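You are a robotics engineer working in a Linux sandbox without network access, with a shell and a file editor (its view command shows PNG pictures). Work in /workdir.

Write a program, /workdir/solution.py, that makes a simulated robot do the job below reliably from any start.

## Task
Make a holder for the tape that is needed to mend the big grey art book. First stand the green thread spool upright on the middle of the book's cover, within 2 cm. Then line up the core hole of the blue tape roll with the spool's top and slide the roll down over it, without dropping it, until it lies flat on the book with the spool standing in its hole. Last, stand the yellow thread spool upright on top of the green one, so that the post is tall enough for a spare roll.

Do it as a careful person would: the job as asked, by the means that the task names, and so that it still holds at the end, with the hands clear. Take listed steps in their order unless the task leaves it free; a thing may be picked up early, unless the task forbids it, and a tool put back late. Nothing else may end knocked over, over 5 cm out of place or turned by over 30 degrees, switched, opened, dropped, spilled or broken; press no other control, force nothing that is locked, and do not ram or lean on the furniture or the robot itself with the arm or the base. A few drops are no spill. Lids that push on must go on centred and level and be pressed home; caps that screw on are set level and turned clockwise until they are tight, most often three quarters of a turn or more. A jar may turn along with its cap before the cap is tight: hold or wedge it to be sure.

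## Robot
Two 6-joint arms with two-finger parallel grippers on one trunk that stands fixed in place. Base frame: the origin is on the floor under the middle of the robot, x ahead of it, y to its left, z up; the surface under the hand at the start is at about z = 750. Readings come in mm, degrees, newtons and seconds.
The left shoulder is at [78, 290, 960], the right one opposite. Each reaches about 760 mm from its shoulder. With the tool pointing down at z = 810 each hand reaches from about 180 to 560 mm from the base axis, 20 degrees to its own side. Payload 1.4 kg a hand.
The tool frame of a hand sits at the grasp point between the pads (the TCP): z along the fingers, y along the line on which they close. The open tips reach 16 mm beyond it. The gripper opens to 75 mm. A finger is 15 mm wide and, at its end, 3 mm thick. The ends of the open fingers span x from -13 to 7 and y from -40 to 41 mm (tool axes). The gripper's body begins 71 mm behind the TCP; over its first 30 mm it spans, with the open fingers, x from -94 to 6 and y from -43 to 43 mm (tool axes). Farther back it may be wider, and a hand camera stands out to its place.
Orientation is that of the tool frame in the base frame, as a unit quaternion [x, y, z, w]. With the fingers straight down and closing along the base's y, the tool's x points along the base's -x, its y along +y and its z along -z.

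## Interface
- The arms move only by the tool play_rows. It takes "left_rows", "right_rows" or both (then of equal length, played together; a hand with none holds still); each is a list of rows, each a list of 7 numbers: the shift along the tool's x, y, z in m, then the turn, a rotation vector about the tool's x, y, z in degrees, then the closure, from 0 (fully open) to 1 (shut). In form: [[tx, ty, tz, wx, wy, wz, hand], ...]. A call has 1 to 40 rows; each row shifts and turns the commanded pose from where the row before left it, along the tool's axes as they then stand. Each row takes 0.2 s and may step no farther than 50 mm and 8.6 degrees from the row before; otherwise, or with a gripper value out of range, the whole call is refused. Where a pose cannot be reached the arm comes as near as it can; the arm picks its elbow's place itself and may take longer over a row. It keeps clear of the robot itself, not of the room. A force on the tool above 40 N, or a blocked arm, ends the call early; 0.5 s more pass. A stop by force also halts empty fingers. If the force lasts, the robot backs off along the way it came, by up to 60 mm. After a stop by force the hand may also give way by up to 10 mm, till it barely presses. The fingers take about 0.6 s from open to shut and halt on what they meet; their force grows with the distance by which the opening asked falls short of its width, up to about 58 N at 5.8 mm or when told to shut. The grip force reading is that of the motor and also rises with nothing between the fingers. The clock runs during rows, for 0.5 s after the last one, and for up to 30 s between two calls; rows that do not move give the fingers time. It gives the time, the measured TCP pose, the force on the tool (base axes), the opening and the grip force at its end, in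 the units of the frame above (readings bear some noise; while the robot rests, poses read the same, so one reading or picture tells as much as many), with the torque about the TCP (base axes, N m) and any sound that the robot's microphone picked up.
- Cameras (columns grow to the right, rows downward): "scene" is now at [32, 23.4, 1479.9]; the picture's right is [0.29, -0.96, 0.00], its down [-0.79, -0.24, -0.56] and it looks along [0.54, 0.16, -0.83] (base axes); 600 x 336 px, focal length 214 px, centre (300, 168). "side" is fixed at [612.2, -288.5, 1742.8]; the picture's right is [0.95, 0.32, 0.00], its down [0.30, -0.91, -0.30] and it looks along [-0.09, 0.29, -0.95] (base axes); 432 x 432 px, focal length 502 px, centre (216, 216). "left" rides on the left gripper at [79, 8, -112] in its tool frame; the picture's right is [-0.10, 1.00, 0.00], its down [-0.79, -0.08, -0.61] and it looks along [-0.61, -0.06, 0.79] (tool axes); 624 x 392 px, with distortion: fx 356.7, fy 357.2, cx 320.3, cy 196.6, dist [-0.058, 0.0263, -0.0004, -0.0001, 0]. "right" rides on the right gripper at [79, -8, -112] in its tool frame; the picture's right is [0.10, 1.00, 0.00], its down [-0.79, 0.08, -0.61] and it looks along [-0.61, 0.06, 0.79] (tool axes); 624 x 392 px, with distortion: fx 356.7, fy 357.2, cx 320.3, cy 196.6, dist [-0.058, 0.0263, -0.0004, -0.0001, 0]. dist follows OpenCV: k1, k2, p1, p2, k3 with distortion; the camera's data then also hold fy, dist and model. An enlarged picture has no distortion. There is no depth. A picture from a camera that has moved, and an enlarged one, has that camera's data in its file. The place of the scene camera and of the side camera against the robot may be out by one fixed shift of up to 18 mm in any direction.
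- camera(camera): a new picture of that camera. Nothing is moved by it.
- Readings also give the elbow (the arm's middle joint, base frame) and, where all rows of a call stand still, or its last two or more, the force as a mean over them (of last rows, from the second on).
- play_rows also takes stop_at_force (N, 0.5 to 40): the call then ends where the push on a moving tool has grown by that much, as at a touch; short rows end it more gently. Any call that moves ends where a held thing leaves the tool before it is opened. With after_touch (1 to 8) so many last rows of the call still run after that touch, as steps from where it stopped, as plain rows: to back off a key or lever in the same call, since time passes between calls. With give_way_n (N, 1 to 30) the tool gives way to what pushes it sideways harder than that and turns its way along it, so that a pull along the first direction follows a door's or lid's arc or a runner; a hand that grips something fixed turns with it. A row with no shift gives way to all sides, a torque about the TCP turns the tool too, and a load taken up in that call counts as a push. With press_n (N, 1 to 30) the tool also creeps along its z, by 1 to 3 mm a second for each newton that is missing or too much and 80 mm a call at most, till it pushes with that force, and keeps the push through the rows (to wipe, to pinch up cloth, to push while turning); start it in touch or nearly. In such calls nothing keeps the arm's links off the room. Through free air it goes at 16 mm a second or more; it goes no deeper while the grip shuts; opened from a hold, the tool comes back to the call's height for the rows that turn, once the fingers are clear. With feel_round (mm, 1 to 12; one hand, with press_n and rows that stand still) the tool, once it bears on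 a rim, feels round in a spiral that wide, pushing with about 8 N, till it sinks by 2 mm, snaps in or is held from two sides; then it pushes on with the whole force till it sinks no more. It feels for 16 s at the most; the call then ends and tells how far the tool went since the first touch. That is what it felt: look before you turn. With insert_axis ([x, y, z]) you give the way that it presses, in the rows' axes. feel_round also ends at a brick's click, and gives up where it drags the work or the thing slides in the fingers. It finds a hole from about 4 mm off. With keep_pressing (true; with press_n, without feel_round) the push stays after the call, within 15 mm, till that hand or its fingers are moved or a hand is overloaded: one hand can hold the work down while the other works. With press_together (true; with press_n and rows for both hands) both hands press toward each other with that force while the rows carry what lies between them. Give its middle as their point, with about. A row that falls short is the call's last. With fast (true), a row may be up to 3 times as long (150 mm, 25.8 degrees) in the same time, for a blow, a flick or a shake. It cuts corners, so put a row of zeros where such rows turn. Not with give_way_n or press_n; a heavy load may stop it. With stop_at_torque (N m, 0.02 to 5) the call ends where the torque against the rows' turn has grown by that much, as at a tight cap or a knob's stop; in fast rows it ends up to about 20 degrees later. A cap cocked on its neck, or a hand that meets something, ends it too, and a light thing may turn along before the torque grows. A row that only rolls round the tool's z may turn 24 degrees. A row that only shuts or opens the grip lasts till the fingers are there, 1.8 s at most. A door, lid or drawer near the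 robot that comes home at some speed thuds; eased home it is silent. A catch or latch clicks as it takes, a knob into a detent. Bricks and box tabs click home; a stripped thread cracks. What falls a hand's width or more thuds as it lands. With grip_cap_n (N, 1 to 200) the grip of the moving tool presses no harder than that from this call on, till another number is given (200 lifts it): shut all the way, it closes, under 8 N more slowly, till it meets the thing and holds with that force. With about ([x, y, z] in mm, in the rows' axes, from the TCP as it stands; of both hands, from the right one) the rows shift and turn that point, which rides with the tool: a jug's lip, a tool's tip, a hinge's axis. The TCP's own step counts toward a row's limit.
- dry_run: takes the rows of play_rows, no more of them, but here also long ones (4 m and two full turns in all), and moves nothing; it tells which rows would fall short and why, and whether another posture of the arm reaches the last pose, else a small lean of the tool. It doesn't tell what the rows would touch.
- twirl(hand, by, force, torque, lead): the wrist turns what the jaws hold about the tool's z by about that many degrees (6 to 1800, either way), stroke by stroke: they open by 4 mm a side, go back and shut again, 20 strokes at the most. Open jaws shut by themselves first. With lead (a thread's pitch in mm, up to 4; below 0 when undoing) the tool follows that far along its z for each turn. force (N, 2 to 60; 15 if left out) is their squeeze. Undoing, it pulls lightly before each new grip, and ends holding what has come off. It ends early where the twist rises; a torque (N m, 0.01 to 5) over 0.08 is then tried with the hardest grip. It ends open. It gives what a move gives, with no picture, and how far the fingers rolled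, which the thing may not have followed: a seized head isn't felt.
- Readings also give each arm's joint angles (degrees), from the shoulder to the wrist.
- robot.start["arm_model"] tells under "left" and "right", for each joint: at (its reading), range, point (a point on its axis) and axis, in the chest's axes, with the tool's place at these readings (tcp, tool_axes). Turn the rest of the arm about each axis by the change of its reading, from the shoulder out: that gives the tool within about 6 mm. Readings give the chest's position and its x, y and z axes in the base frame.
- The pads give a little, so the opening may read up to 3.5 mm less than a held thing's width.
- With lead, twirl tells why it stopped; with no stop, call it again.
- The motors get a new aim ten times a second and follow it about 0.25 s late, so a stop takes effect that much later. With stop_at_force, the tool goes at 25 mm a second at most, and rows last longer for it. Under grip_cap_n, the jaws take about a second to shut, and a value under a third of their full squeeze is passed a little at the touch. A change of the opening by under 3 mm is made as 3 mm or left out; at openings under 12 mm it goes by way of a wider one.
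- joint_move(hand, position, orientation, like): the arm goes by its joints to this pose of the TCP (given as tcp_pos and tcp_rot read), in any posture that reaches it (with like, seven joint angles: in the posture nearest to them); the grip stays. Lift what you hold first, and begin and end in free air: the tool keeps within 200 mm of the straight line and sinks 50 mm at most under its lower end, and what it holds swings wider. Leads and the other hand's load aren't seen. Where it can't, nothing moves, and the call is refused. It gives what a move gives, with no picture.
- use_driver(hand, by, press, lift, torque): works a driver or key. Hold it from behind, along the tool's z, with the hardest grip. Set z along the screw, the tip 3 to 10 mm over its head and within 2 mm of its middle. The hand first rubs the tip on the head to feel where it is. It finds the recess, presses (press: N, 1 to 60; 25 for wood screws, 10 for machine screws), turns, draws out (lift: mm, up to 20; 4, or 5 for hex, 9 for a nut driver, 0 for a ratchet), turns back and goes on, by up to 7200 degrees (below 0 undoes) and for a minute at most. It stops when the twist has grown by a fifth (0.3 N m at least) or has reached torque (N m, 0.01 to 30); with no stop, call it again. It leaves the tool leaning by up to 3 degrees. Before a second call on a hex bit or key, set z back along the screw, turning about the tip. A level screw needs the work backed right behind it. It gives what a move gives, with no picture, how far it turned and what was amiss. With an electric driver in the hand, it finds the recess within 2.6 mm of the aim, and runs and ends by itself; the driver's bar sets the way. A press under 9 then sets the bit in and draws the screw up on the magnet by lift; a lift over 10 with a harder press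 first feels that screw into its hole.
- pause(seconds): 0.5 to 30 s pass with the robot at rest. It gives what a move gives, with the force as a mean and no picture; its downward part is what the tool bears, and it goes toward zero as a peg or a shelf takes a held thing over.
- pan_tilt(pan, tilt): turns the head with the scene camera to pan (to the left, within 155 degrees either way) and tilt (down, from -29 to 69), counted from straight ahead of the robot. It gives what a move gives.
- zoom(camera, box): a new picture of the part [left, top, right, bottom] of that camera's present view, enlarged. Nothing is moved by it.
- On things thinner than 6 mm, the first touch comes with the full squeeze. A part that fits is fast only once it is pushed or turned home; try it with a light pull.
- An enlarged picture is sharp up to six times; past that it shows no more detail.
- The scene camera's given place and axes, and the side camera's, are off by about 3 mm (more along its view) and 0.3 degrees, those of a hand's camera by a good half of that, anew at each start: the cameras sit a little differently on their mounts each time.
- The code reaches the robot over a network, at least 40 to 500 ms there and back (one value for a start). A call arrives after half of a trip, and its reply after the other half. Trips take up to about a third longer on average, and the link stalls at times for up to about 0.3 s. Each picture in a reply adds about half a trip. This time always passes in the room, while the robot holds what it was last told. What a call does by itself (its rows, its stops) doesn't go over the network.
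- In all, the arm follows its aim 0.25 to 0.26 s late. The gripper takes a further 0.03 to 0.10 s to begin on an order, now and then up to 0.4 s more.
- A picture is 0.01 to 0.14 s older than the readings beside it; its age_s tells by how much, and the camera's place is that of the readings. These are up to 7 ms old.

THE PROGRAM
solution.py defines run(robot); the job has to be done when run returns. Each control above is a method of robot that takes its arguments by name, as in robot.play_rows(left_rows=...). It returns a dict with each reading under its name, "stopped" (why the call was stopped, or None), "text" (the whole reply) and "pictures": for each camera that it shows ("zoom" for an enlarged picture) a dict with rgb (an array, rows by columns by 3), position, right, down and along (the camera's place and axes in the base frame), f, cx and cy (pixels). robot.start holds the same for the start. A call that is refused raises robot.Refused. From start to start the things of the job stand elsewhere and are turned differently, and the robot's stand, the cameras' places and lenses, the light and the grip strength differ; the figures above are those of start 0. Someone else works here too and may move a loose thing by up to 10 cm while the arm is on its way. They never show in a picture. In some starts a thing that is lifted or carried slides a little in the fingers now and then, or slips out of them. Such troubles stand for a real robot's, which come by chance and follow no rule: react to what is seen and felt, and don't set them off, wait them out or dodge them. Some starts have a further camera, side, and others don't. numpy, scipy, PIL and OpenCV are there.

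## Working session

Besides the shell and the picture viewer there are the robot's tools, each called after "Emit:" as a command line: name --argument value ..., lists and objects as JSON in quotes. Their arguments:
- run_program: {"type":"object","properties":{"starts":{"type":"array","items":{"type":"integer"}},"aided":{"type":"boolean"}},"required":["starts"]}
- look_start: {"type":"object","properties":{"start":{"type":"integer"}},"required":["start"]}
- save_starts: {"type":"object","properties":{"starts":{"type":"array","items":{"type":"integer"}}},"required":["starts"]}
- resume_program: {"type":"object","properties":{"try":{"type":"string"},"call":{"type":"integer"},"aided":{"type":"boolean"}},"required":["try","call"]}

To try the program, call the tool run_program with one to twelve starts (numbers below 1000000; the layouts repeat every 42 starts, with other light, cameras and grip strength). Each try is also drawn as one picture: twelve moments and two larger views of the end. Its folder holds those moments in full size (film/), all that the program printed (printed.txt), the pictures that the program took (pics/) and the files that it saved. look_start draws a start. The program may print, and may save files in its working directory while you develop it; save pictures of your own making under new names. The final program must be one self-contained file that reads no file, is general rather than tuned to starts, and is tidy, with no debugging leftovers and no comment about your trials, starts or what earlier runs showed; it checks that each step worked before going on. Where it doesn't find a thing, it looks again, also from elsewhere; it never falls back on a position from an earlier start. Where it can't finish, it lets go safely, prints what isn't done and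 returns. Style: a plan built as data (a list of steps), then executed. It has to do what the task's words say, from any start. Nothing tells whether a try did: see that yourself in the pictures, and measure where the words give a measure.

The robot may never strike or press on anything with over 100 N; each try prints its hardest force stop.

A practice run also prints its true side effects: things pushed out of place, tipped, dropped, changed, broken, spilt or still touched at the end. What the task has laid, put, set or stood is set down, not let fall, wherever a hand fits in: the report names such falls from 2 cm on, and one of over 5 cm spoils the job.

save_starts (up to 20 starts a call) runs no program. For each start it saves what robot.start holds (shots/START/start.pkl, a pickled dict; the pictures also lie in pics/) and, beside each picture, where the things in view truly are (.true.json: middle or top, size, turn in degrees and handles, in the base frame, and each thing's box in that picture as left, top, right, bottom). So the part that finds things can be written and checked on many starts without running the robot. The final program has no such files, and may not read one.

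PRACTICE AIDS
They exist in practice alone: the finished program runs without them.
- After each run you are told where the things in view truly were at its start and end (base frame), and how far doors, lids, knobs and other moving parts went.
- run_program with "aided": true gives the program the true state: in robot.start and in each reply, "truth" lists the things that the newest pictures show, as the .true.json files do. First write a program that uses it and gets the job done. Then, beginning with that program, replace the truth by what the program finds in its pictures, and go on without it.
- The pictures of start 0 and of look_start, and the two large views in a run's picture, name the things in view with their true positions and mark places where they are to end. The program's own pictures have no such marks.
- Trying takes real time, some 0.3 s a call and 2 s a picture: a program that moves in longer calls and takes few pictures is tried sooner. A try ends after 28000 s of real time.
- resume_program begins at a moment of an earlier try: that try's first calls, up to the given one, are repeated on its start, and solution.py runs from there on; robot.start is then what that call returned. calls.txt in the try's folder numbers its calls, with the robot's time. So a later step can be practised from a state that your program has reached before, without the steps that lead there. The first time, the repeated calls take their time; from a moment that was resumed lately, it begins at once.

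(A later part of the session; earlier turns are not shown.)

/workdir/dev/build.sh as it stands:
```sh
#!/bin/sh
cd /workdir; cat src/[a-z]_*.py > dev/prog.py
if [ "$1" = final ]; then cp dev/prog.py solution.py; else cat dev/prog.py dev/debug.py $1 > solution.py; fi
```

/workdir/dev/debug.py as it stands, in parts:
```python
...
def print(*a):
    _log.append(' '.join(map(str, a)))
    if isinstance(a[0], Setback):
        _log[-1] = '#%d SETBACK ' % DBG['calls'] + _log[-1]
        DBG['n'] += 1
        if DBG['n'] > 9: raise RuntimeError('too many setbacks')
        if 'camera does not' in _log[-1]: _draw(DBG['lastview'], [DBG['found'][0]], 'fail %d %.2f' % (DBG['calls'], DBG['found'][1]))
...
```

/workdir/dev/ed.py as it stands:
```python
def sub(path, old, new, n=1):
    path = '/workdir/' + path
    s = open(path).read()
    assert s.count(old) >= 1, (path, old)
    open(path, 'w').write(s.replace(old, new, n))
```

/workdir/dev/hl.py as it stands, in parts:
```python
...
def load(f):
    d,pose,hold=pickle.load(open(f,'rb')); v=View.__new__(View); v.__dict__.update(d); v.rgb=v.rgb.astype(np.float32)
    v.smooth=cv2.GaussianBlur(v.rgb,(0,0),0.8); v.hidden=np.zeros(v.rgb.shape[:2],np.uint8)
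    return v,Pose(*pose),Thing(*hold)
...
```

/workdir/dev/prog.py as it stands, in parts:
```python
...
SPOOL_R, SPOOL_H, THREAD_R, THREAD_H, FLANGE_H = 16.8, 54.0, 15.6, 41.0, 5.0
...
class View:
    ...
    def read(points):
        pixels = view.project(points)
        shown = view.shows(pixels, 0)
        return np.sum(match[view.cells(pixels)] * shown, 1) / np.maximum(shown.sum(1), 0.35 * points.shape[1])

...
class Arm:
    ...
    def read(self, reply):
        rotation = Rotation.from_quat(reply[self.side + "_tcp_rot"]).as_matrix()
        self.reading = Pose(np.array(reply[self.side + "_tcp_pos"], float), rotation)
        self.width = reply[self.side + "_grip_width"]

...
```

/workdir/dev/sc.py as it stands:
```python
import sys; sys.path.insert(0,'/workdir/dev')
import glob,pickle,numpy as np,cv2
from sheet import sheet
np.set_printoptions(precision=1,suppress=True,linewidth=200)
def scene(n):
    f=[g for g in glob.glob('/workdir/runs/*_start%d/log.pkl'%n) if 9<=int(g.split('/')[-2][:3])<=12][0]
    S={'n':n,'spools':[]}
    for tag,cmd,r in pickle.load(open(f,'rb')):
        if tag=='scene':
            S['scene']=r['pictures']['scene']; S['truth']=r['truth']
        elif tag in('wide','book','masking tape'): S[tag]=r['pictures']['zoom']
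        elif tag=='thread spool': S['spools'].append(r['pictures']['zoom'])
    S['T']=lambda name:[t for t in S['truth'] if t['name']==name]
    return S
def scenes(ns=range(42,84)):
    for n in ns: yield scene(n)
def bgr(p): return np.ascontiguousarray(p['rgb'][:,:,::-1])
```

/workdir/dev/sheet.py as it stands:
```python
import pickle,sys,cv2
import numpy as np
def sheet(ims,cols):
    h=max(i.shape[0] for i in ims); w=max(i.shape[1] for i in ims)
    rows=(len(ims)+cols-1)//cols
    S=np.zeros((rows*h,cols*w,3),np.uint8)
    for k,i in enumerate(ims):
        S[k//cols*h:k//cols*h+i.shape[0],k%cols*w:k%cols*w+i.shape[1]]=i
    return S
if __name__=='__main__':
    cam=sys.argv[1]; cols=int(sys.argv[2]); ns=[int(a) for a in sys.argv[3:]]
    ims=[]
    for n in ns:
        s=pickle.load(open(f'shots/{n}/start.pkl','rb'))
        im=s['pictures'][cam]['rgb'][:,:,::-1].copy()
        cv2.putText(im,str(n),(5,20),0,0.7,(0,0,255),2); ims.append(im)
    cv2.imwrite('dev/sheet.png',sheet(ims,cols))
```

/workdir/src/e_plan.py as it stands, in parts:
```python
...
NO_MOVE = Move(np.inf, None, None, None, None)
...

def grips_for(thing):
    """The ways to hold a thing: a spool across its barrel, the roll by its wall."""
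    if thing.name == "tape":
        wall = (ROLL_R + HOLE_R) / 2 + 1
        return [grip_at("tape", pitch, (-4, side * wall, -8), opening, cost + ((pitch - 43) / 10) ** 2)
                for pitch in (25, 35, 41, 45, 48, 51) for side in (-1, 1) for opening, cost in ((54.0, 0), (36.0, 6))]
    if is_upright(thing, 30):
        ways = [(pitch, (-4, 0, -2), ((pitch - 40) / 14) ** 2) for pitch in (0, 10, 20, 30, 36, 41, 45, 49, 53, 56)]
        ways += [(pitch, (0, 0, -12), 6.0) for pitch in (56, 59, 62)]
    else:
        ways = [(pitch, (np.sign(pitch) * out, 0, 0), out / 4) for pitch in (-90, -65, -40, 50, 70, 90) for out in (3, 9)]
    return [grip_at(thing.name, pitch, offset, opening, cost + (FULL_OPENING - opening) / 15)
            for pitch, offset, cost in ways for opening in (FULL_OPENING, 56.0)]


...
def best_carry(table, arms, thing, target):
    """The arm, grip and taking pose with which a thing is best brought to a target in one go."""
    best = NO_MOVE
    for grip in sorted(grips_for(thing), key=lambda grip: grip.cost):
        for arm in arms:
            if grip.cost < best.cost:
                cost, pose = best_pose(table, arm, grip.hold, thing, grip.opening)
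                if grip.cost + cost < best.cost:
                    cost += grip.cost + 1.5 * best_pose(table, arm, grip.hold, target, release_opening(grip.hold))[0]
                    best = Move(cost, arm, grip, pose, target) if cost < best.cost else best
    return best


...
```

```bash
cd /workdir; awk '/^#133 TAKE/,0' runs/030_start412877/dbg.txt | cut -c1-170; ls runs/030_start412877 | tr '\n' ' '; echo; awk '/^#57 TAKE/,/^#133/' runs/030_start58213/dbg.txt | cut -c1-170 | head -70
```

```text
#133 TAKE yellow left cost 11.3 pitch 59 yaw -9 d459 hold (10.3 0.0 6.2)
   #134 l n2 at (199.4 518.8 1000.4) lag (-1.3 -0.1 0.4) d372 F (-0.6 -0.2 -0.6) w74.9/0 
   #135 l n23 at (499.2 -75.5 936.8) lag (-1.5 2.4 6.8) d426 F (-7.7 -0.3 0.7) w74.9/0 
   #136 l n4 at (501.1 -78.4 869.3) lag (1.8 1.4 8.8) d406 F (-0.2 0.4 2.2) w74.9/0 
  book sides (1.0 0.6 0.1 0.3)
  #137 refresh False
  #138 see yellow s0.98 moved (8.3 -6.4 7.8) rel (91.6 -21.2 -78.9) lean (2.5 -0.9 -3.0)
   #139 l n5 at (535.5 -127.1 840.8) lag (-2.5 3.2 3.4) d443 F (-8.7 1.0 1.4) w74.9/0 
  #140 see yellow s1.00 moved (-6.2 -0.4 -2.1) rel (27.8 -6.3 -52.6) lean (3.6 2.8 -3.1)
   #141 l n4 at (553.2 -151.3 802.7) lag (-1.0 3.3 5.9) d459 F (-12.3 -0.3 3.0) w74.9/0 
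  #142 see yellow s0.88 moved (-0.8 0.1 1.9) rel (-2.3 -0.1 -12.5) lean (4.0 3.4 -3.1)
   #143 l n2 at (554.2 -154.1 805.9) lag (1.7 1.9 9.1) d459 F (-3.9 -0.0 1.8) w30.4/56 
   #144 l n5 at (550.7 -151.4 836.0) lag (-2.7 1.5 -10.8) d460 F (6.0 1.0 -2.5) w30.4/56 
  #145 held yellow s0.92 rel (-5.4 2.2 -15.5) tilt (2.3 0.9) 
#145 PUT yellow (725.7 119.1 876.0) bias (-10.4 -8.7 4.2) GOAL
   #146 l n14 at (636.2 202.2 906.7) lag (-3.8 0.4 -11.2) d389 F (6.6 -1.1 -1.9) w30.4/56 
  book sides (0.9 0.6 0.8 0.6)
  #147 refresh False
  #148 held yellow s0.78 rel (-4.3 3.4 -15.9) tilt (2.9 -1.0) 
  #148 see tape s0.80 moved (-2.1 6.5 -5.2) rel (91.6 -78.7 -100.3) lean (3.0 1.7 -4.2)
   #149 l n8 at (710.8 116.6 909.3) lag (-1.9 1.4 4.2) d473 F (-13.3 0.6 -0.9) w30.4/56 
  #150 held yellow s0.98 rel (-2.0 2.3 -15.6) tilt (-0.3 -0.2) 
#150 SETBACK the hand camera does not find the green spool under the yellow spool
   #151 l n3 at (710.9 116.7 931.0) lag (-1.8 1.5 -14.1) d482 F (-1.6 1.0 -1.7) w30.4/56 
#151 PUT yellow (725.7 119.1 876.0) bias (-11.4 -2.0 -1.0) GOAL
   #152 l n6 at (634.0 207.2 901.4) lag (-0.9 -0.7 -11.1) d382 F (6.6 -0.3 -1.8) w30.4/56 
  book sides (0.9 0.5 0.8 0.6)
  #153 refresh False
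  #154 held yellow s0.98 rel (-3.8 3.2 -16.2) tilt (5.7 -0.9) 
  #154 see tape s0.74 moved (0.1 0.8 -0.0) rel (94.1 -83.2 -95.0) lean (3.1 1.7 -4.2)
   #155 l n8 at (707.4 119.2 910.0) lag (-1.6 1.2 4.5) d455 F (-9.7 0.7 0.4) w30.4/56 
  #156 held yellow s1.00 rel (-1.7 2.1 -16.2) tilt (-2.2 -0.1) 
#156 SETBACK the hand camera does not find the green spool under the yellow spool
   #157 l n3 at (705.2 118.8 926.0) lag (-3.6 0.2 -19.5) d464 F (0.5 0.2 -2.7) w30.4/56 
#157 PUT yellow (725.7 119.1 876.0) bias (-11.1 -1.2 -1.0) GOAL
   #158 l n6 at (634.6 207.1 904.4) lag (-0.6 -1.5 -8.7) d375 F (7.8 -0.2 -2.0) w30.4/56 
  book sides (0.9 0.6 0.8 0.6)
  #159 refresh False
  #160 held yellow s0.95 rel (-2.4 2.5 -16.6) tilt (-0.1 0.3) 
  #160 see tape s0.84 moved (-0.8 -0.1 0.1) rel (92.7 -83.3 -98.0) lean (3.1 1.8 -4.2)
   #161 l n8 at (707.7 120.9 910.8) lag (-0.8 2.1 5.2) d463 F (-11.9 1.2 0.0) w30.4/56 
  #162 held yellow s0.98 rel (-2.1 2.2 -15.5) tilt (-1.8 0.2) 
#162 SETBACK the hand camera does not find the green spool under the yellow spool
   #163 l n3 at (705.5 120.8 926.7) lag (-2.9 1.4 -18.9) d473 F (0.4 -0.1 -4.2) w30.4/56 
#163 PUT yellow (520.0 140.0 786.0) bias (-11.9 -1.2 -1.0) 
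   #164 l n9 at (508.0 136.5 843.5) lag (-2.0 -0.1 -6.9) d267 F (3.9 0.1 -2.6) w30.4/56 
   #165 l n1 at (510.7 135.4 845.3) lag (0.9 -0.3 4.9) d266 F (0.6 0.5 2.0) w30.4/56 
  book sides (1.0 0.6 0.5 0.6)
  #166 refresh False
  #167 held yellow s0.93 rel (-4.2 2.1 -15.8) tilt (-1.1 0.6) 
   #168 l n3 at (508.0 136.7 814.0) lag (-3.0 -0.0 0.2) d268 F (-2.6 0.7 2.2) w30.4/56 
   #169 l n1 at (510.1 135.5 806.7) lag (-4.6 -0.2 -0.8) d271 F (-4.6 1.6 2.8) w30.4/56 
  touch, expected at 800.7
   #170 l n1 at (510.4 135.7 803.5) lag (-4.4 0.1 -1.0) d272 F (-2.6 -0.1 1.9) w30.4/56 
   #171 l n1 at (510.7 135.9 801.1) lag (-4.2 0.4 -0.4) d272 F (-2.4 0.7 1.9) w30.4/56 
   #172 l n1 at (512.5 134.9 800.4) lag (-2.1 0.1 1.9) d272 F (-3.9 1.3 3.2) w30.4/56 
#172 LETGO
   #173 l n2 at (513.2 134.8 801.2) lag (-1.4 0.2 2.7) d272 F (-2.3 0.7 2.2) w66.3/0 
   #174 l n6 at (511.8 136.1 876.7) lag (-3.2 1.0 -6.8) d281 F (3.1 0.7 -3.6) w66.3/0 
   #175 l n21 at (198.7 520.2 999.1) lag (-0.5 1.2 -0.9) d368 F (-5.1 -0.1 -4.7) w66.3/0 
#180 SURVEY book (721.4 128.6 795.2 2.7) green (4.1 -9.5 27.0) yellow (-203.4 13.9 -9.1) tape (3.1 -17.4 12.4)
#180 TAKE yellow left cost 7.3 pitch 56 yaw -11 d277 hold (3.9 0.0 -2.2)
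   #181 l n2 at (198.4 520.3 999.3) lag (-0.6 1.5 -0.7) d368 F (-2.4 0.3 -1.5) w74.9/0 
   #182 l n18 at (433.8 182.4 928.4) lag (-3.7 0.9 -1.6) d270 F (-6.1 0.5 -1.3) w74.9/0 
   #183 l n4 at (439.2 181.2 861.9) lag (1.8 1.4 4.5) d236 F (-0.4 -0.1 2.6) w74.9/0 
  book sides (1.0 0.6 0.6 0.6)
  #184 refresh False
  #185 see yellow s0.97 moved (4.6 -2.4 -4.2) rel (80.4 -20.4 -81.0) lean (2.6 1.9 -4.2)
   #186 l n5 at (483.3 153.6 823.0) lag (-3.9 3.0 0.0) d254 F (-2.1 -0.5 4.0) w74.9/0 
  #187 see yellow s1.00 moved (-0.3 -0.6 1.8) rel (29.9 -6.9 -40.3) lean (2.9 2.2 -4.2)
   #188 l n4 at (512.7 134.7 785.7) lag (-3.8 2.4 1.0) d285 F (-4.8 -0.3 3.4) w74.9/0 
  #189 see yellow s0.88 moved (-0.3 0.0 1.0) rel (-4.4 1.3 -2.0) lean (3.0 2.4 -4.2)
   #190 l n2 at (514.0 133.5 785.9) lag (-2.2 1.7 1.2) d285 F (-1.6 0.1 0.5) w31.2/56 
   #191 l n5 at (512.3 134.3 825.7) lag (-4.0 1.9 -9.0) d288 F (0.9 -0.4 -3.6) w31.2/56 
  #192 held yellow s0.63 rel (-4.8 2.5 -0.9) tilt (3.7 -0.9) 
#192 PUT yellow (725.5 119.1 876.2) bias (-8.9 -5.1 -2.4) GOAL
   #193 l n7 at (634.5 202.4 900.8) lag (-3.2 -0.2 3.8) d388 F (-6.9 -0.2 0.6) w31.2/56 
  book sides (0.9 0.5 0.8 0.6)
  #194 refresh False
  #195 held yellow s0.73 rel (-4.4 3.4 -1.2) tilt (0.2 0.6) 
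  #195 see tape s0.86 moved (-3.3 2.9 -0.0) rel (92.8 -78.5 -95.7) lean (3.1 1.8 -4.6)
   #196 l n8 at (710.8 117.6 889.7) lag (-1.9 1.8 4.6) d476 F (-10.3 0.3 0.2) w31.2/56 
  #197 held yellow s0.63 rel (-4.8 2.5 -1.4) tilt (-0.2 -0.2) 
  #197 below s0.69 moved (1.9 -1.0 2.3) MISS (-9.5 3.0 12.3)
   #198 l n2 at (718.1 112.3 884.2) lag (-1.5 1.6 4.4) d483 F (-10.4 0.6 0.2) w31.2/56 
  #199 held yellow s0.62 rel (-4.5 2.2 -1.2) tilt (-0.2 -0.9) 
  #199 below s0.71 moved (0.4 -0.0 0.1) MISS (-1.2 -0.1 6.9)
  touch, expected at 877.3
   #200 l n1 at (718.0 112.2 883.1) lag (-1.6 1.5 6.3) d483 F (-4.6 -0.4 1.3) w31.2/55 
   #201 l n1 at (717.9 112.3 880.9) lag (-1.7 1.6 7.1) d482 F (-1.5 0.3 2.1) w31.2/56 
   #202 l n1 at (717.9 112.0 877.7) lag (-1.6 1.3 6.9) d482 F (-7.6 0.0 1.4) w31.2/56 
  #203 held yellow s0.58 rel (-4.7 2.5 -1.2) tilt (0.5 -1.1) 
  #203 below s0.86 moved (-0.4 0.2 -0.3) MISS (-1.4 -0.3 0.7)
#203 LETGO
   #204 l n2 at (719.6 111.6 879.6) lag (0.1 1.4 8.8) d482 F (-2.4 0.5 1.2) w66.3/0 
   #205 l n6 at (719.0 111.9 944.9) lag (-0.5 1.5 -10.9) d501 F (-4.1 -0.1 -2.6) w66.3/0 
   #206 l n21 at (198.9 518.8 1000.9) lag (-1.6 0.3 0.9) d368 F (-2.9 -2.2 -2.3) w66.3/0 
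#211 SURVEY book (722.1 128.7 793.9 2.7) green (4.7 -9.3 27.0) yellow (3.6 -9.5 81.0) tape (3.6 -17.3 12.6)
The tape holder stands.
calls.txt d015_see.jpg d017_see.jpg d019_see.jpg d022_held.jpg d027_held.jpg d045_see.jpg d047_see.jpg d049_see.jpg d051_see.jpg d054_held.jpg d057_held.jpg d076_see.jpg d078_see.jpg d080_see.jpg d083_held.jpg d088_held.jpg d104_see.jpg d106_see.jpg d108_see.jpg d111_held.jpg d114_held.jpg d114_see.jpg d116_held.jpg d138_see.jpg d140_see.jpg d142_see.jpg d145_held.jpg d148_held.jpg d148_see.jpg d150_fail.jpg d150_held.jpg d154_held.jpg d154_see.jpg d156_fail.jpg d156_held.jpg d160_held.jpg d160_see.jpg d162_fail.jpg d162_held.jpg d167_held.jpg d185_see.jpg d187_see.jpg d189_see.jpg d192_held.jpg d195_held.jpg d195_see.jpg d197_held.jpg d199_held.jpg d203_held.jpg dbg.txt film film.png h022.pkl h027.pkl h054.pkl h057.pkl h083.pkl h088.pkl h111.pkl h114.pkl h116.pkl h145.pkl h148.pkl h150.pkl h154.pkl h156.pkl h160.pkl h162.pkl h167.pkl h192.pkl h195.pkl h197.pkl h199.pkl h203.pkl pics printed.txt solution.py 
#57 TAKE tape right cost 6.9 pitch 48 yaw 5 d449 hold (8.6 -48.0 2.4)
   #58 r n2 at (199.1 -518.0 998.9) lag (-2.2 0.3 -1.1) d374 F (-0.4 -0.6 -1.3) w54.2/0 
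   #59 r n17 at (581.7 -164.5 930.9) lag (-4.4 -1.3 0.9) d443 F (-1.7 -0.1 0.0) w54.2/0 
   #60 r n5 at (586.4 -161.8 857.2) lag (0.8 0.2 7.4) d417 F (0.4 0.5 2.1) w54.2/0 
  book sides (0.8 1.0 1.0 0.4)
  #61 refresh False
  #62 see tape s1.00 moved (-2.3 2.6 -0.9) rel (71.3 -38.9 -98.2) lean (0.1 -0.0 -1.8)
   #63 r n5 at (623.9 -146.9 809.5) lag (-4.1 -1.8 1.5) d422 F (-6.2 -0.9 2.1) w54.2/0 
  #64 see tape s1.00 moved (0.4 1.3 1.2) rel (31.3 -42.7 -49.3) lean (0.2 0.0 -1.8)
   #65 r n4 at (655.1 -131.7 770.3) lag (-1.2 -0.8 3.6) d451 F (-7.7 -0.3 1.6) w54.2/0 
  #66 see tape s0.79 moved (-0.3 1.0 -0.1) rel (-3.6 -48.1 -10.2) lean (0.3 -0.1 -1.8)
   #67 r n2 at (656.4 -131.5 771.1) lag (0.1 -0.9 4.4) d451 F (-6.0 -0.3 -0.1) w18.6/52 
   #68 r n5 at (646.2 -133.7 795.2) lag (-10.3 -0.3 -21.5) d454 F (0.4 -0.7 -4.0) w18.6/52 
  #69 held tape s0.67 rel (6.1 -42.9 -11.4) tilt (3.0 -0.2) 
#69 PUT tape (436.0 -40.0 764.5) bias (-2.0 10.7 -4.7) 
   #70 r n12 at (399.4 -0.5 840.5) lag (-5.4 1.1 -10.3) d300 F (5.2 -0.8 -3.9) w18.6/52 
   #71 r n3 at (399.6 1.1 809.2) lag (-4.2 2.2 -1.6) d291 F (0.2 -0.6 1.1) w18.6/52 
  book sides (0.8 1.0 0.9 0.5)
  #73 find yellow s0.22 {'standing_only': True} (872.0 18.2 779.0)
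  #73 refresh False
  #74 held tape s0.68 rel (2.1 -43.4 -10.5) tilt (1.1 -0.2) 
   #75 r n3 at (401.9 1.6 785.7) lag (-5.5 3.2 -2.4) d293 F (1.2 -0.6 1.3) w18.6/52 
   #76 r n2 at (402.4 1.0 773.9) lag (-6.8 3.5 -3.2) d293 F (-1.2 0.7 1.5) w18.6/52 
  touch, expected at 770.1
   #77 r n1 at (403.6 1.9 772.1) lag (-5.3 3.3 -2.0) d293 F (-1.4 0.8 1.7) w18.6/52 
   #78 r n1 at (405.1 3.1 771.5) lag (-3.4 3.3 0.4) d293 F (-2.4 0.5 2.4) w18.6/52 
#78 LETGO
   #79 r n2 at (405.1 3.1 771.5) lag (-3.4 3.3 0.4) d293 F (-1.6 1.1 2.6) w30.7/0 
   #80 r n6 at (405.8 3.1 849.0) lag (-2.9 2.8 -7.1) d307 F (-1.1 0.0 -2.4) w30.7/0 
   #81 r n23 at (199.3 -518.1 998.7) lag (-2.0 0.4 -1.3) d374 F (0.5 1.2 1.0) w30.7/0 
#86 SURVEY book (642.9 108.1 790.5 10.9) green (3.2 0.3 26.9) yellow (-139.7 -366.5 -8.9) tape (-207.3 -144.0 -23.2)
#86 TAKE tape left cost 2.3 pitch 48 yaw -4 d342 hold (8.6 -48.0 2.4)
   #87 l n2 at (200.9 518.9 1000.4) lag (-0.4 -1.4 0.4) d376 F (-2.1 -0.9 -1.8) w54.2/0 
   #88 l n19 at (413.1 57.4 929.4) lag (-4.7 0.8 -0.6) d349 F (-4.7 0.3 -1.8) w54.2/0 
   #89 l n4 at (418.5 53.8 858.5) lag (1.8 0.9 6.1) d315 F (2.5 0.5 2.4) w54.2/0 
  book sides (0.9 0.7 0.5 0.8)
  #90 find green s0.00 {'standing_only': True} None
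  #90 refresh False
  #91 see tape s0.97 moved (-0.3 0.1 -5.9) rel (63.3 -55.3 -101.9) lean (1.8 -1.6 -0.3)
   #92 l n5 at (448.2 27.4 806.9) lag (-4.9 1.3 -0.0) d319 F (-4.8 -0.9 1.3) w54.2/0 
  #93 see tape s0.85 moved (-48.8 13.0 -0.1) rel (-24.4 -37.1 -50.4) lean (2.0 -1.5 -0.3)
#93 SETBACK the tape roll has been moved
   #94 l n3 at (450.7 26.5 840.0) lag (-2.3 2.0 -6.9) d327 F (2.7 0.8 -2.5) w54.2/0 
   #95 l n23 at (200.1 517.2 1000.2) lag (-2.3 -1.6 0.2) d378 F (-4.1 -1.1 -3.3) w54.2/0 
#100 SURVEY book (644.8 106.8 788.4 11.0) green (3.1 2.0 27.0) yellow (-140.3 -365.9 -8.9) tape (-251.3 -86.6 -22.6)
#100 TAKE tape left cost 2.4 pitch 48 yaw 4 d268 hold (8.6 -48.0 2.4)
   #101 l n2 at (200.1 517.3 1000.3) lag (-2.2 -1.5 0.3) d378 F (-2.3 -0.7 -2.5) w54.2/0 
   #102 l n19 at (356.5 107.7 930.6) lag (-4.3 0.3 0.6) d289 F (-4.1 0.9 -1.8) w54.2/0 
   #103 l n5 at (360.9 104.4 850.0) lag (1.2 -0.0 5.1) d243 F (0.2 0.1 2.7) w54.2/0 
  book sides (0.8 0.7 0.7 0.8)
  #104 refresh False
  #105 see tape s0.99 moved (-0.5 -1.1 0.7) rel (71.4 -44.9 -94.2) lean (1.7 -1.5 -0.3)
   #106 l n5 at (398.9 80.5 810.2) lag (-0.7 -1.2 3.1) d245 F (-2.5 1.3 4.2) w54.2/0 
  #107 see tape s0.99 moved (0.9 0.4 -0.4) rel (27.3 -45.3 -54.8) lean (1.7 -1.5 -0.3)
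   #108 l n4 at (421.6 68.6 761.2) lag (-4.1 -1.7 0.9) d269 F (-3.2 -1.2 2.3) w54.2/0 
  #109 see tape s0.70 moved (0.3 -0.6 0.3) rel (1.8 -48.2 -5.6) lean (1.8 -1.5 -0.3)
   #110 l n2 at (423.7 68.5 762.2) lag (-2.2 -0.6 1.9) d269 F (-2.6 -0.7 1.7) w18.9/52 
   #111 l n5 at (417.9 73.3 799.3) lag (-9.7 0.3 -11.0) d274 F (-4.2 -1.1 -2.6) w18.9/52 
  #112 held tape s0.61 rel (2.6 -43.7 -6.3) tilt (2.1 0.4) 
#112 PUT tape (648.0 108.8 800.9) bias (3.5 6.9 -10.2) GOAL
   #113 l n6 at (532.8 74.3 878.6) lag (-7.3 -2.0 -2.6) d402 F (-6.6 -0.1 0.6) w18.9/52 
  book sides (0.2 0.2 1.0 0.8)
  #114 find green s0.00 {'standing_only': True} None
  #114 refresh False
  #115 held tape s0.53 rel (18.5 -39.2 -7.1) tilt (1.5 0.1) 
  #115 see green s0.98 moved (-1.0 4.3 3.9) rel (88.3 92.7 -69.5) lean (1.8 -1.8 -0.5)
   #116 l n10 at (643.8 173.6 874.2) lag (-5.8 -0.1 -3.0) d458 F (-12.2 0.5 -1.4) w18.9/52 
  #117 held tape s0.54 rel (10.2 -42.4 -6.9) tilt (0.9 -0.5) 
  #117 below s1.00 moved (-4.0 -2.3 -1.2) MISS (-5.9 10.6 19.9)
   #118 l n2 at (645.8 172.8 862.2) lag (-7.8 2.3 -4.1) d459 F (1.8 -0.0 -0.4) w18.9/53 
```

```bash
cd /workdir; cat dev/show.py; python3 dev/show.py 3 030_start412877:148 030_start412877:150 030_start412877:156 030_start412877:162 030_start412877:198 030_start412877:200
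```

```text
import sys,cv2,glob; sys.path.insert(0,'/workdir/dev')
from sheet import sheet
# usage: show.py cols RUN_START:call ...
ims=[]
for a in sys.argv[2:]:
    r,k=a.split(':'); run,st=r.split('_')
    fs=sorted(glob.glob('/workdir/runs/%s_start%s/d%03d_*.jpg'%(run,st,int(k.rstrip('fsh')))))
    if k[-1] in 'fsh': fs=[f for f in fs if f.split('_')[-1][0]==k[-1]]
    for f in fs:
        im=cv2.imread(f); cv2.putText(im,a,(4,im.shape[0]-6),0,.6,(255,255,0),2); ims.append(im)
cv2.imwrite('/workdir/dev/sheet.png',sheet(ims,int(sys.argv[1])))Traceback (most recent call last):
  File "/workdir/dev/show.py", line 11, in <module>
    cv2.imwrite('/workdir/dev/sheet.png',sheet(ims,int(sys.argv[1])))
                                         ~~~~~^^^^^^^^^^^^^^^^^^^^^^
  File "/workdir/dev/sheet.py", line 4, in sheet
    h=max(i.shape[0] for i in ims); w=max(i.shape[1] for i in ims)
ValueError: max() iterable argument is empty
```

```bash
cd /workdir; python3 dev/show.py 2 030_412877:148s 030_412877:150f 030_412877:162f 030_412877:197
```

```text
(no output)
```

View /workdir/dev/sheet.png

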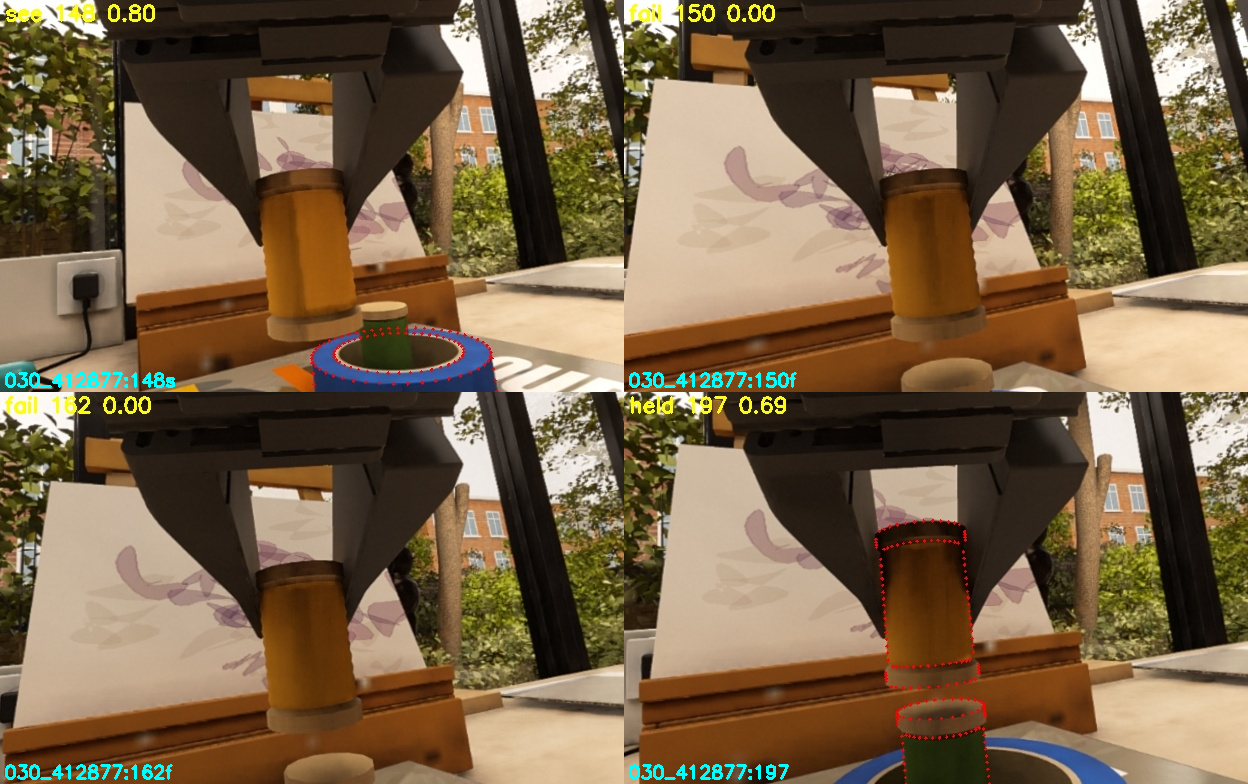

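```bash
cd /workdir/dev && python3 - <<'E'
from ed import sub
sub('src/e_plan.py','''def grips_for(thing):
    """The ways to hold a thing: a spool across its barrel, the roll by its wall."""
''','''def grips_for(thing, stacking):
    """The ways to hold a thing: a spool across its barrel, the roll by its wall.

    A spool that is to be stacked is not held by its top, as the hand camera would not see below it.
    """
''')
sub('src/e_plan.py','''        ways += [(pitch, (0, 0, -12), 6.0) for pitch in (56, 59, 62)]
''','''        ways += [(pitch, (0, 0, -12), 6.0) for pitch in (56, 59, 62) if not stacking]
''')
sub('src/e_plan.py','''    best = NO_MOVE
    for grip in sorted(grips_for(thing), key=lambda grip: grip.cost):''','''    best, stacking = NO_MOVE, target.centre[2] > table.book[2] + SPOOL_H
    for grip in sorted(grips_for(thing, stacking), key=lambda grip: grip.cost):''')
E
cd /workdir; sh dev/build.sh; cd dev; python3 t4.py 55 59 68 81 77 2>&1 | tail; python3 - <<'E'
import glob,pickle,re,numpy as np
np.set_printoptions(precision=1,suppress=True)
for d in sorted(glob.glob('/workdir/runs/029_*')+glob.glob('/workdir/runs/030_*')):
    log=open(d+'/dbg.txt').read()
    takes=[int(x) for x in re.findall(r'#(\d+) TAKE',log)]
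    prev=None
    for f in sorted(glob.glob(d+'/h*.pkl')):
        k=int(f[-7:-4]); v,pose,hold=pickle.load(open(f,'rb'))
        grp=max(t for t in takes if t<=k)
        if prev and prev[0]==grp:
            dc=hold[1]-prev[1][1]; da=np.degrees(np.arccos(np.clip(abs(hold[2]@prev[1][2]),0,1)))
            if prev[2]>0 and (np.linalg.norm(dc)>3 or da>3): print(d[-14:],k,hold[0],dc,'%.1f deg'%da)
            prev=(grp,hold,prev[2]+1)
        else: prev=(grp,hold,0)
E
```

```text
13 | gL c9 p56 d447 | yR c0 p45 d439> tHR c26 p58 d493> tR c14 p45 d446> tL c9 p51 d295 | yL c8 p56 d312 10s
17 | gR c21 p53 d477> gL c10 p56 d312 | tR c19 p48 d486> tL c12 p51 d361 | yL c13 p56 d481 12s
26 | gL c10 p56 d311 | tHR c26 p54 d477> tR c17 p48 d451> tL c12 p51 d361 | yL c11 p56 d460 10s
39 | gL c5 p53 d472 | tHR c40 p66 d495> tR c17 p45 d451> tL c11 p51 d501 | yR c10 p41 d345> yL c5 p56 d450 6s
35 | gR c6 p53 d218 | tHR c25 p58 d497> tR c8 p51 d427 | yR c7 p56 d305 6s
s/029_start311 155 yellow [ 1.1 -0.1 -0.2] 3.3 deg
s/029_start333 90 tape [-2.9  3.3  3.2] 0.6 deg
30_start333333 165 yellow [ 1.1  2.8 -0.7] 1.8 deg
30_start412877 156 yellow [ 1.4  0.4 -1. ] 4.3 deg
```

```bash
cd /workdir; cat dev/x_drop.py; sh dev/build.sh /workdir/dev/x_drop.py; python3 -c "import ast;ast.parse(open('/workdir/solution.py').read())"
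```

```text
import os, re
_PLAN = {  # book position of the layout -> what to drop, when, tilt before the drop
    0: ('green', 'take', 45), 1: ('green', 'put', 45), 2: ('tape', 'take', 0), 3: ('tape', 'hover', 0), 4: ('yellow', 'take', 45), 5: ('yellow', 'hover', 30)}
def _scenario(robot):
    m = re.search(r'start(\d+)', os.getcwd())
    k = int(m[1]) if m else int(abs(robot.start['left_tcp_pos'][0] * 10))
    print('cwd', os.getcwd(), k); return _PLAN[k % 6]
def _drop(arm, when):
    if DBG.get('sc') and arm.hold and DBG['sc'][:2] == (arm.hold.name, when):
        tilt = DBG.pop('sc')[2]; print('#%d DROP' % DBG['calls'], arm.hold.name, when)
        if tilt:
            p = arm.as_true(arm.aim); arm.move(Pose(p.position - 60 * arm.heading(p.position)[:, 0] * (when == 'hover'), p.rotation @ turn('z', tilt + 25)))
        arm.grip(60); arm.play([arm.aim] * 2); arm.grip(0)
        raise Setback('dropped on purpose')
_wrap(None, 'take', after=lambda r, table, move: _drop(move.arm, 'take'))
_wrap(None, 'touch_down', lambda arm, h, d: (DBG.get('sc') or [0, 0])[1] == 'put' and (lift(arm, 35), _drop(arm, 'put')))
_wrap(None, 'hover_over', after=lambda r, table, arm, *a: _drop(arm, 'hover'))
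_run2 = run
def run(robot):
    DBG['sc'] = _scenario(robot); print('SCENARIO', DBG['sc']); _run2(robot)
_PLAN.update({2: ('blind', 'yellow', 0), 3: ('blind', 'tape', 0), 1: ('green', 'put2', 60)})
_find = Table.find
def _blind(table, wide, name, standing_only=False, by_head=True):
    if by_head and not standing_only and DBG.get('sc') and DBG['sc'][:2] == ('blind', name): return None, 0.0
    return _find(table, wide, name, standing_only=standing_only, by_head=by_head)
Table.find = _blind
_wrap(None, 'reach_for', lambda table, move: DBG.get('sc') and DBG['sc'][:2] == ('blind', move.grip.hold.name) and DBG.pop('sc'))
_wrap(None, 'touch_down', lambda arm, h, d: (DBG.get('sc') or [0, 0])[1] == 'put2' and (lift(arm, 15), _drop(arm, 'put2')))
_wrap(None, 'look_around', after=lambda r, table, arms: _surveyed(r, table))
```

Emit:
run_program --starts '[246,262,341,343,348,352]'

```text
start 246: the program ran to its end; ended at 250 s after 187 calls; force stops 0; side effects: thread spool tipped; picture: runs/031_start246/film.png
truly, at the start (base frame, mm): thread spool middle [528.0, -183.0, 777.0], turned 22.0 degrees; art book middle [437.0, -1.0, 768.0], turned 133.0 degrees; masking tape middle [743.0, -47.0, 762.0], turned 44.0 degrees; thread spool middle [623.0, -241.0, 777.0], turned 69.0 degrees; blank watercolour board middle [361.0, 297.0, 751.0], turned -45.0 degrees; watercolour pan middle [456.0, 350.0, 758.0], turned -135.0 degrees; watercolour pan middle [414.0, 392.0, 758.0], turned -135.0 degrees; wash brush middle [325.0, 417.0, 755.0], turned -133.0 degrees
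truly, at the end (base frame, mm): thread spool middle [438.0, 0.0, 813.0], turned -76.0 degrees; art book middle [437.0, -1.0, 768.0], turned 133.0 degrees; masking tape middle [446.0, -8.0, 798.0], turned 63.0 degrees; thread spool middle [433.0, -3.0, 867.0], turned 104.0 degrees; wet watercolour board middle [191.0, 481.0, 751.0], turned -47.0 degrees; wash brush middle [325.0, 417.0, 755.0], turned -133.0 degrees; stiff tracing film middle [60.0, 626.0, 751.0], turned -43.0 degrees; taped line drawing middle [262.0, 757.0, 810.0], turned -45.0 degrees; paint dryer middle [444.0, 511.0, 784.0], turned 45.0 degrees; light box middle [262.0, 757.0, 780.0], turned -45.0 degrees; watercolour pan middle [414.0, 392.0, 758.0], turned -135.0 degrees; blank watercolour board middle [361.0, 297.0, 751.0], turned -45.0 degrees; watercolour pan middle [456.0, 350.0, 758.0], turned -135.0 degrees
truly, parts that move: light box power switch turns from 0 (shut) to 50 (open) degrees: -0 at the start, -0 to -0 on the way, -0 at the end; paint dryer power switch turns from 0 (shut) to 50 (open) degrees: -0 at the start, -0 to -0 on the way, -0 at the end; table easel drawer slides from 0 (shut) to 150 (open) mm: 0 at the start, 0 to 0 on the way, 0 at the end
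The tape holder stands.

start 262: the program ran to its end; ended at 169 s after 129 calls; force stops 0; side effects: none; picture: runs/031_start262/film.png
truly, at the start (base frame, mm): thread spool middle [522.0, 49.0, 777.0], turned -17.0 degrees; art book middle [372.0, 255.0, 768.0], turned -4.0 degrees; masking tape middle [641.0, -46.0, 762.0], turned -115.0 degrees; thread spool middle [376.0, -202.0, 777.0], turned -133.0 degrees; blank watercolour board middle [565.0, 455.0, 751.0], turned -90.0 degrees
truly, at the end (base frame, mm): thread spool middle [371.0, 250.0, 813.0], turned -20.0 degrees; art book middle [372.0, 255.0, 768.0], turned -4.0 degrees; masking tape middle [378.0, 245.0, 798.0], turned -86.0 degrees; thread spool middle [367.0, 251.0, 867.0], turned 165.0 degrees; blank watercolour board middle [565.0, 455.0, 751.0], turned -90.0 degrees
truly, parts that move: table easel drawer slides from 0 (shut) to 150 (open) mm: 0 at the start, 0 to 0 on the way, 0 at the end
The tape holder stands.

start 341: the program ran to its end; ended at 249 s after 220 calls; force stops 0; side effects: thread spool tipped; picture: runs/031_start341/film.png
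truly, at the start (base frame, mm): thread spool middle [570.0, -104.0, 777.0], turned 9.0 degrees; art book middle [637.0, 168.0, 768.0], turned 175.0 degrees; masking tape middle [716.0, -125.0, 762.0], turned -116.0 degrees; thread spool middle [572.0, -190.0, 777.0], turned 147.0 degrees
truly, at the end (base frame, mm): thread spool middle [643.0, 163.0, 813.0], turned 39.0 degrees; art book middle [637.0, 168.0, 768.0], turned 175.0 degrees; masking tape middle [646.0, 172.0, 798.0], turned -41.0 degrees; thread spool middle [640.0, 163.0, 867.0], turned -58.0 degrees
truly, parts that move: table easel drawer slides from 0 (shut) to 150 (open) mm: 0 at the start, 0 to 0 on the way, 0 at the end; paint dryer power switch turns from 0 (shut) to 50 (open) degrees: -0 at the start, -0 to -0 on the way, -0 at the end
The tape holder stands.

start 343: the program ran to its end; ended at 265 s after 222 calls; force stops 0; side effects: none; picture: runs/031_start343/film.png
truly, at the start (base frame, mm): thread spool middle [520.0, -179.0, 777.0], turned 166.0 degrees; art book middle [605.0, 125.0, 768.0], turned -176.0 degrees; masking tape middle [729.0, -252.0, 762.0], turned 29.0 degrees; thread spool middle [590.0, -257.0, 777.0], turned -151.0 degrees
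truly, at the end (base frame, mm): thread spool middle [608.0, 128.0, 813.0], turned -141.0 degrees; art book middle [605.0, 125.0, 768.0], turned -176.0 degrees; masking tape middle [606.0, 120.0, 798.0], turned 100.0 degrees; thread spool middle [606.0, 128.0, 867.0], turned -89.0 degrees
truly, parts that move: table easel drawer slides from 0 (shut) to 150 (open) mm: 0 at the start, 0 to 0 on the way, 0 at the end; paint dryer power switch turns from 0 (shut) to 50 (open) degrees: -0 at the start, -0 to -0 on the way, -0 at the end
The tape holder stands.

start 348: the program ran to its end; ended at 311 s after 235 calls; force stops 0; side effects: thread spool tipped; picture: runs/031_start348/film.png
truly, at the start (base frame, mm): thread spool middle [537.0, -82.0, 777.0], turned 88.0 degrees; art book middle [661.0, 164.0, 768.0], turned 10.0 degrees; masking tape middle [681.0, -81.0, 762.0], turned -97.0 degrees; thread spool middle [493.0, -204.0, 777.0], turned -11.0 degrees
truly, at the end (base frame, mm): thread spool middle [663.0, 157.0, 813.0], turned -164.0 degrees; art book middle [661.0, 164.0, 768.0], turned 10.0 degrees; masking tape middle [666.0, 166.0, 798.0], turned -55.0 degrees; thread spool middle [661.0, 157.0, 867.0], turned 63.0 degrees
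truly, parts that move: table easel drawer slides from 0 (shut) to 150 (open) mm: 0 at the start, 0 to 0 on the way, 0 at the end; paint dryer power switch turns from 0 (shut) to 50 (open) degrees: -0 at the start, -0 to -0 on the way, -0 at the end
The tape holder stands.

start 352: the program ran to its end; ended at 224 s after 179 calls; force stops 0; side effects: thread spool tipped; picture: runs/031_start352/film.png
truly, at the start (base frame, mm): thread spool middle [398.0, -274.0, 777.0], turned -162.0 degrees; art book middle [618.0, -66.0, 768.0], turned 84.0 degrees; masking tape middle [724.0, -325.0, 762.0], turned -115.0 degrees; thread spool middle [454.0, -366.0, 777.0], turned 127.0 degrees
truly, at the end (base frame, mm): thread spool middle [621.0, -67.0, 813.0], turned -93.0 degrees; art book middle [618.0, -66.0, 768.0], turned 84.0 degrees; masking tape middle [619.0, -58.0, 798.0], turned -94.0 degrees; thread spool middle [619.0, -69.0, 867.0], turned 87.0 degrees
truly, parts that move: table easel drawer slides from 0 (shut) to 150 (open) mm: 0 at the start, 0 to 0 on the way, 0 at the end; paint dryer power switch turns from 0 (shut) to 50 (open) degrees: -0 at the start, -0 to -0 on the way, -0 at the end
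The tape holder stands.
```

```bash
cd /workdir; for d in runs/031_*; do echo "== $d"; grep -E "SCENARIO|DROP|SETBACK|TAKE|PULL|axis|!!" $d/dbg.txt | uniq | cut -c1-200; done; cat runs/031_start341/printed.txt
```

```text
== runs/031_start246
SCENARIO ('green', 'take', 45)
#9 TAKE green right cost 0.3 pitch 37 yaw -25 d368 hold (4.4 0.0 -0.7)
#21 DROP green take
#25 SETBACK dropped on purpose
#34 SURVEY book (430.9 5.9 788.1 133.3) green (131.6 -121.4 -22.9) axis(0.8 0.6 0.0) yellow (187.4 -239.4 -9.1) tape (306.1 -45.0 -23.9)
#34 TAKE green right cost 7.3 pitch 53 yaw 19 d398 hold (6.9 0.0 5.8)
#67 TAKE green right cost 0.0 pitch 42 yaw 2 d350 hold (4.3 0.0 -1.1)
#98 PULL tape right cost 13.4 pitch 58 yaw 41 d488 hold (1.6 -6.5 28.6)
#116 TAKE tape right cost 1.7 pitch 45 yaw -5 d450 hold (8.5 48.0 2.8)
#150 TAKE yellow right cost 0.0 pitch 41 yaw 3 d421 hold (4.3 0.0 -1.1)
== runs/031_start262
SCENARIO ('yellow', 'take', 45)
#9 TAKE green left cost 0.6 pitch 36 yaw -2 d402 hold (4.4 0.0 -0.7)
#39 TAKE tape right cost 4.3 pitch 51 yaw -10 d456 hold (8.7 48.0 1.9)
#70 TAKE yellow left cost 0.6 pitch 41 yaw -3 d450 hold (4.3 0.0 -1.1)
#85 DROP yellow take
#89 SETBACK dropped on purpose
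#96 TAKE yellow left cost 0.7 pitch 46 yaw 15 d441 hold (4.2 0.0 -1.4)
== runs/031_start341
SCENARIO ('yellow', 'hover', 30)
#9 TAKE green left cost 2.2 pitch 53 yaw -1 d470 hold (4.0 0.0 -2.0)
#39 TAKE tape right cost 11.0 pitch 51 yaw 2 d493 hold (8.7 -48.0 1.9)
#66 TAKE tape left cost 1.4 pitch 41 yaw -0 d379 hold (8.3 -48.0 3.4)
#100 TAKE yellow right cost 4.4 pitch 41 yaw -1 d383 hold (4.3 0.0 -1.1)
#128 TAKE yellow left cost 0.4 pitch 49 yaw 1 d288 hold (4.1 0.0 -1.7)
#144 DROP yellow hover
#148 SETBACK dropped on purpose
#158 SURVEY book (629.6 159.3 785.1 174.3) green (7.6 -4.9 26.9) yellow (-98.5 95.9 15.3) axis(0.7 0.7 -0.0) tape (9.8 3.8 12.1)
#158 TAKE yellow left cost 10.8 pitch 50 yaw 49 d369 hold (2.3 0.0 1.9)
#188 TAKE yellow left cost 0.4 pitch 49 yaw 1 d235 hold (4.1 0.0 -1.7)
== runs/031_start343
SCENARIO ('green', 'put2', 60)
#9 TAKE green right cost 4.1 pitch 41 yaw -4 d349 hold (4.3 0.0 -1.1)
#28 DROP green put2
#32 SETBACK dropped on purpose
#42 SURVEY book (617.1 128.1 779.2 4.2) green (-183.1 -137.0 -14.3) axis(-0.3 1.0 -0.0) yellow (-11.6 -385.6 -8.9) tape (127.2 -379.5 -23.2)
#42 TAKE green right cost 8.1 pitch 39 yaw -112 d422 hold (-1.9 0.0 2.3)
#72 TAKE green left cost 0.1 pitch 41 yaw 0 d325 hold (4.3 0.0 -1.1)
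#102 TAKE tape right cost 12.1 pitch 51 yaw -8 d496 hold (8.7 -48.0 1.9)
#129 TAKE tape left cost 1.4 pitch 42 yaw 3 d442 hold (8.3 48.0 3.4)
#162 TAKE yellow right cost 4.4 pitch 41 yaw -4 d388 hold (4.3 0.0 -1.1)
#189 TAKE yellow left cost 0.4 pitch 49 yaw 1 d311 hold (4.1 0.0 -1.7)
== runs/031_start348
SCENARIO ('green', 'take', 45)
#9 TAKE green left cost 1.4 pitch 53 yaw -2 d438 hold (4.0 0.0 -2.0)
#21 DROP green take
#25 SETBACK dropped on purpose
#34 SURVEY book (674.7 164.8 795.6 9.5) green (-113.7 -205.7 -18.2) axis(0.1 1.0 -0.0) yellow (-169.8 -367.2 -9.1) tape (18.7 -244.8 -24.0)
#34 TAKE yellow right cost 0.3 pitch 42 yaw -2 d315 hold (4.3 0.0 -1.1)
#68 SURVEY book (675.0 164.8 795.3 9.5) green (-114.1 -206.4 -17.8) axis(0.1 1.0 0.0) yellow (-262.0 -69.1 -9.1) tape (18.7 -244.7 -24.0)
#68 TAKE green right cost 8.9 pitch 51 yaw 56 d444 hold (2.3 0.0 1.9)
#98 TAKE green left cost 0.5 pitch 49 yaw 3 d319 hold (4.1 0.0 -1.7)
#130 TAKE tape right cost 10.5 pitch 48 yaw -15 d495 hold (8.6 48.0 2.4)
#137 SETBACK the hand camera does not find the tape roll where it was
#144 TAKE tape right cost 6.6 pitch 45 yaw -3 d437 hold (8.5 48.0 2.8)
#170 TAKE tape left cost 2.3 pitch 48 yaw 8 d371 hold (8.6 -48.0 2.4)
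#204 TAKE yellow left cost 1.3 pitch 53 yaw -10 d219 hold (4.0 0.0 -2.0)
== runs/031_start352
SCENARIO ('yellow', 'take', 45)
#9 TAKE green right cost 0.8 pitch 49 yaw 26 d198 hold (4.1 0.0 -1.7)
#17 SETBACK the hand camera does not find the green spool where it was
#24 TAKE green right cost 0.9 pitch 50 yaw -39 d259 hold (4.1 0.0 -1.7)
#57 TAKE tape right cost 4.8 pitch 48 yaw 18 d488 hold (8.6 -48.0 2.4)
#90 TAKE yellow right cost 1.0 pitch 49 yaw -0 d236 hold (4.1 0.0 -1.7)
#103 DROP yellow take
#107 SETBACK dropped on purpose
#117 SURVEY book (630.6 -68.4 781.8 83.5) green (4.1 -1.6 27.0) yellow (-117.6 -279.5 -21.9) axis(1.0 0.0 0.0) tape (1.5 7.2 12.5)
#117 TAKE yellow right cost 9.9 pitch 50 yaw 8 d276 hold (2.3 0.0 1.9)
#148 TAKE yellow right cost 1.3 pitch 53 yaw 26 d205 hold (4.0 0.0 -2.0)
The tape holder stands.
```

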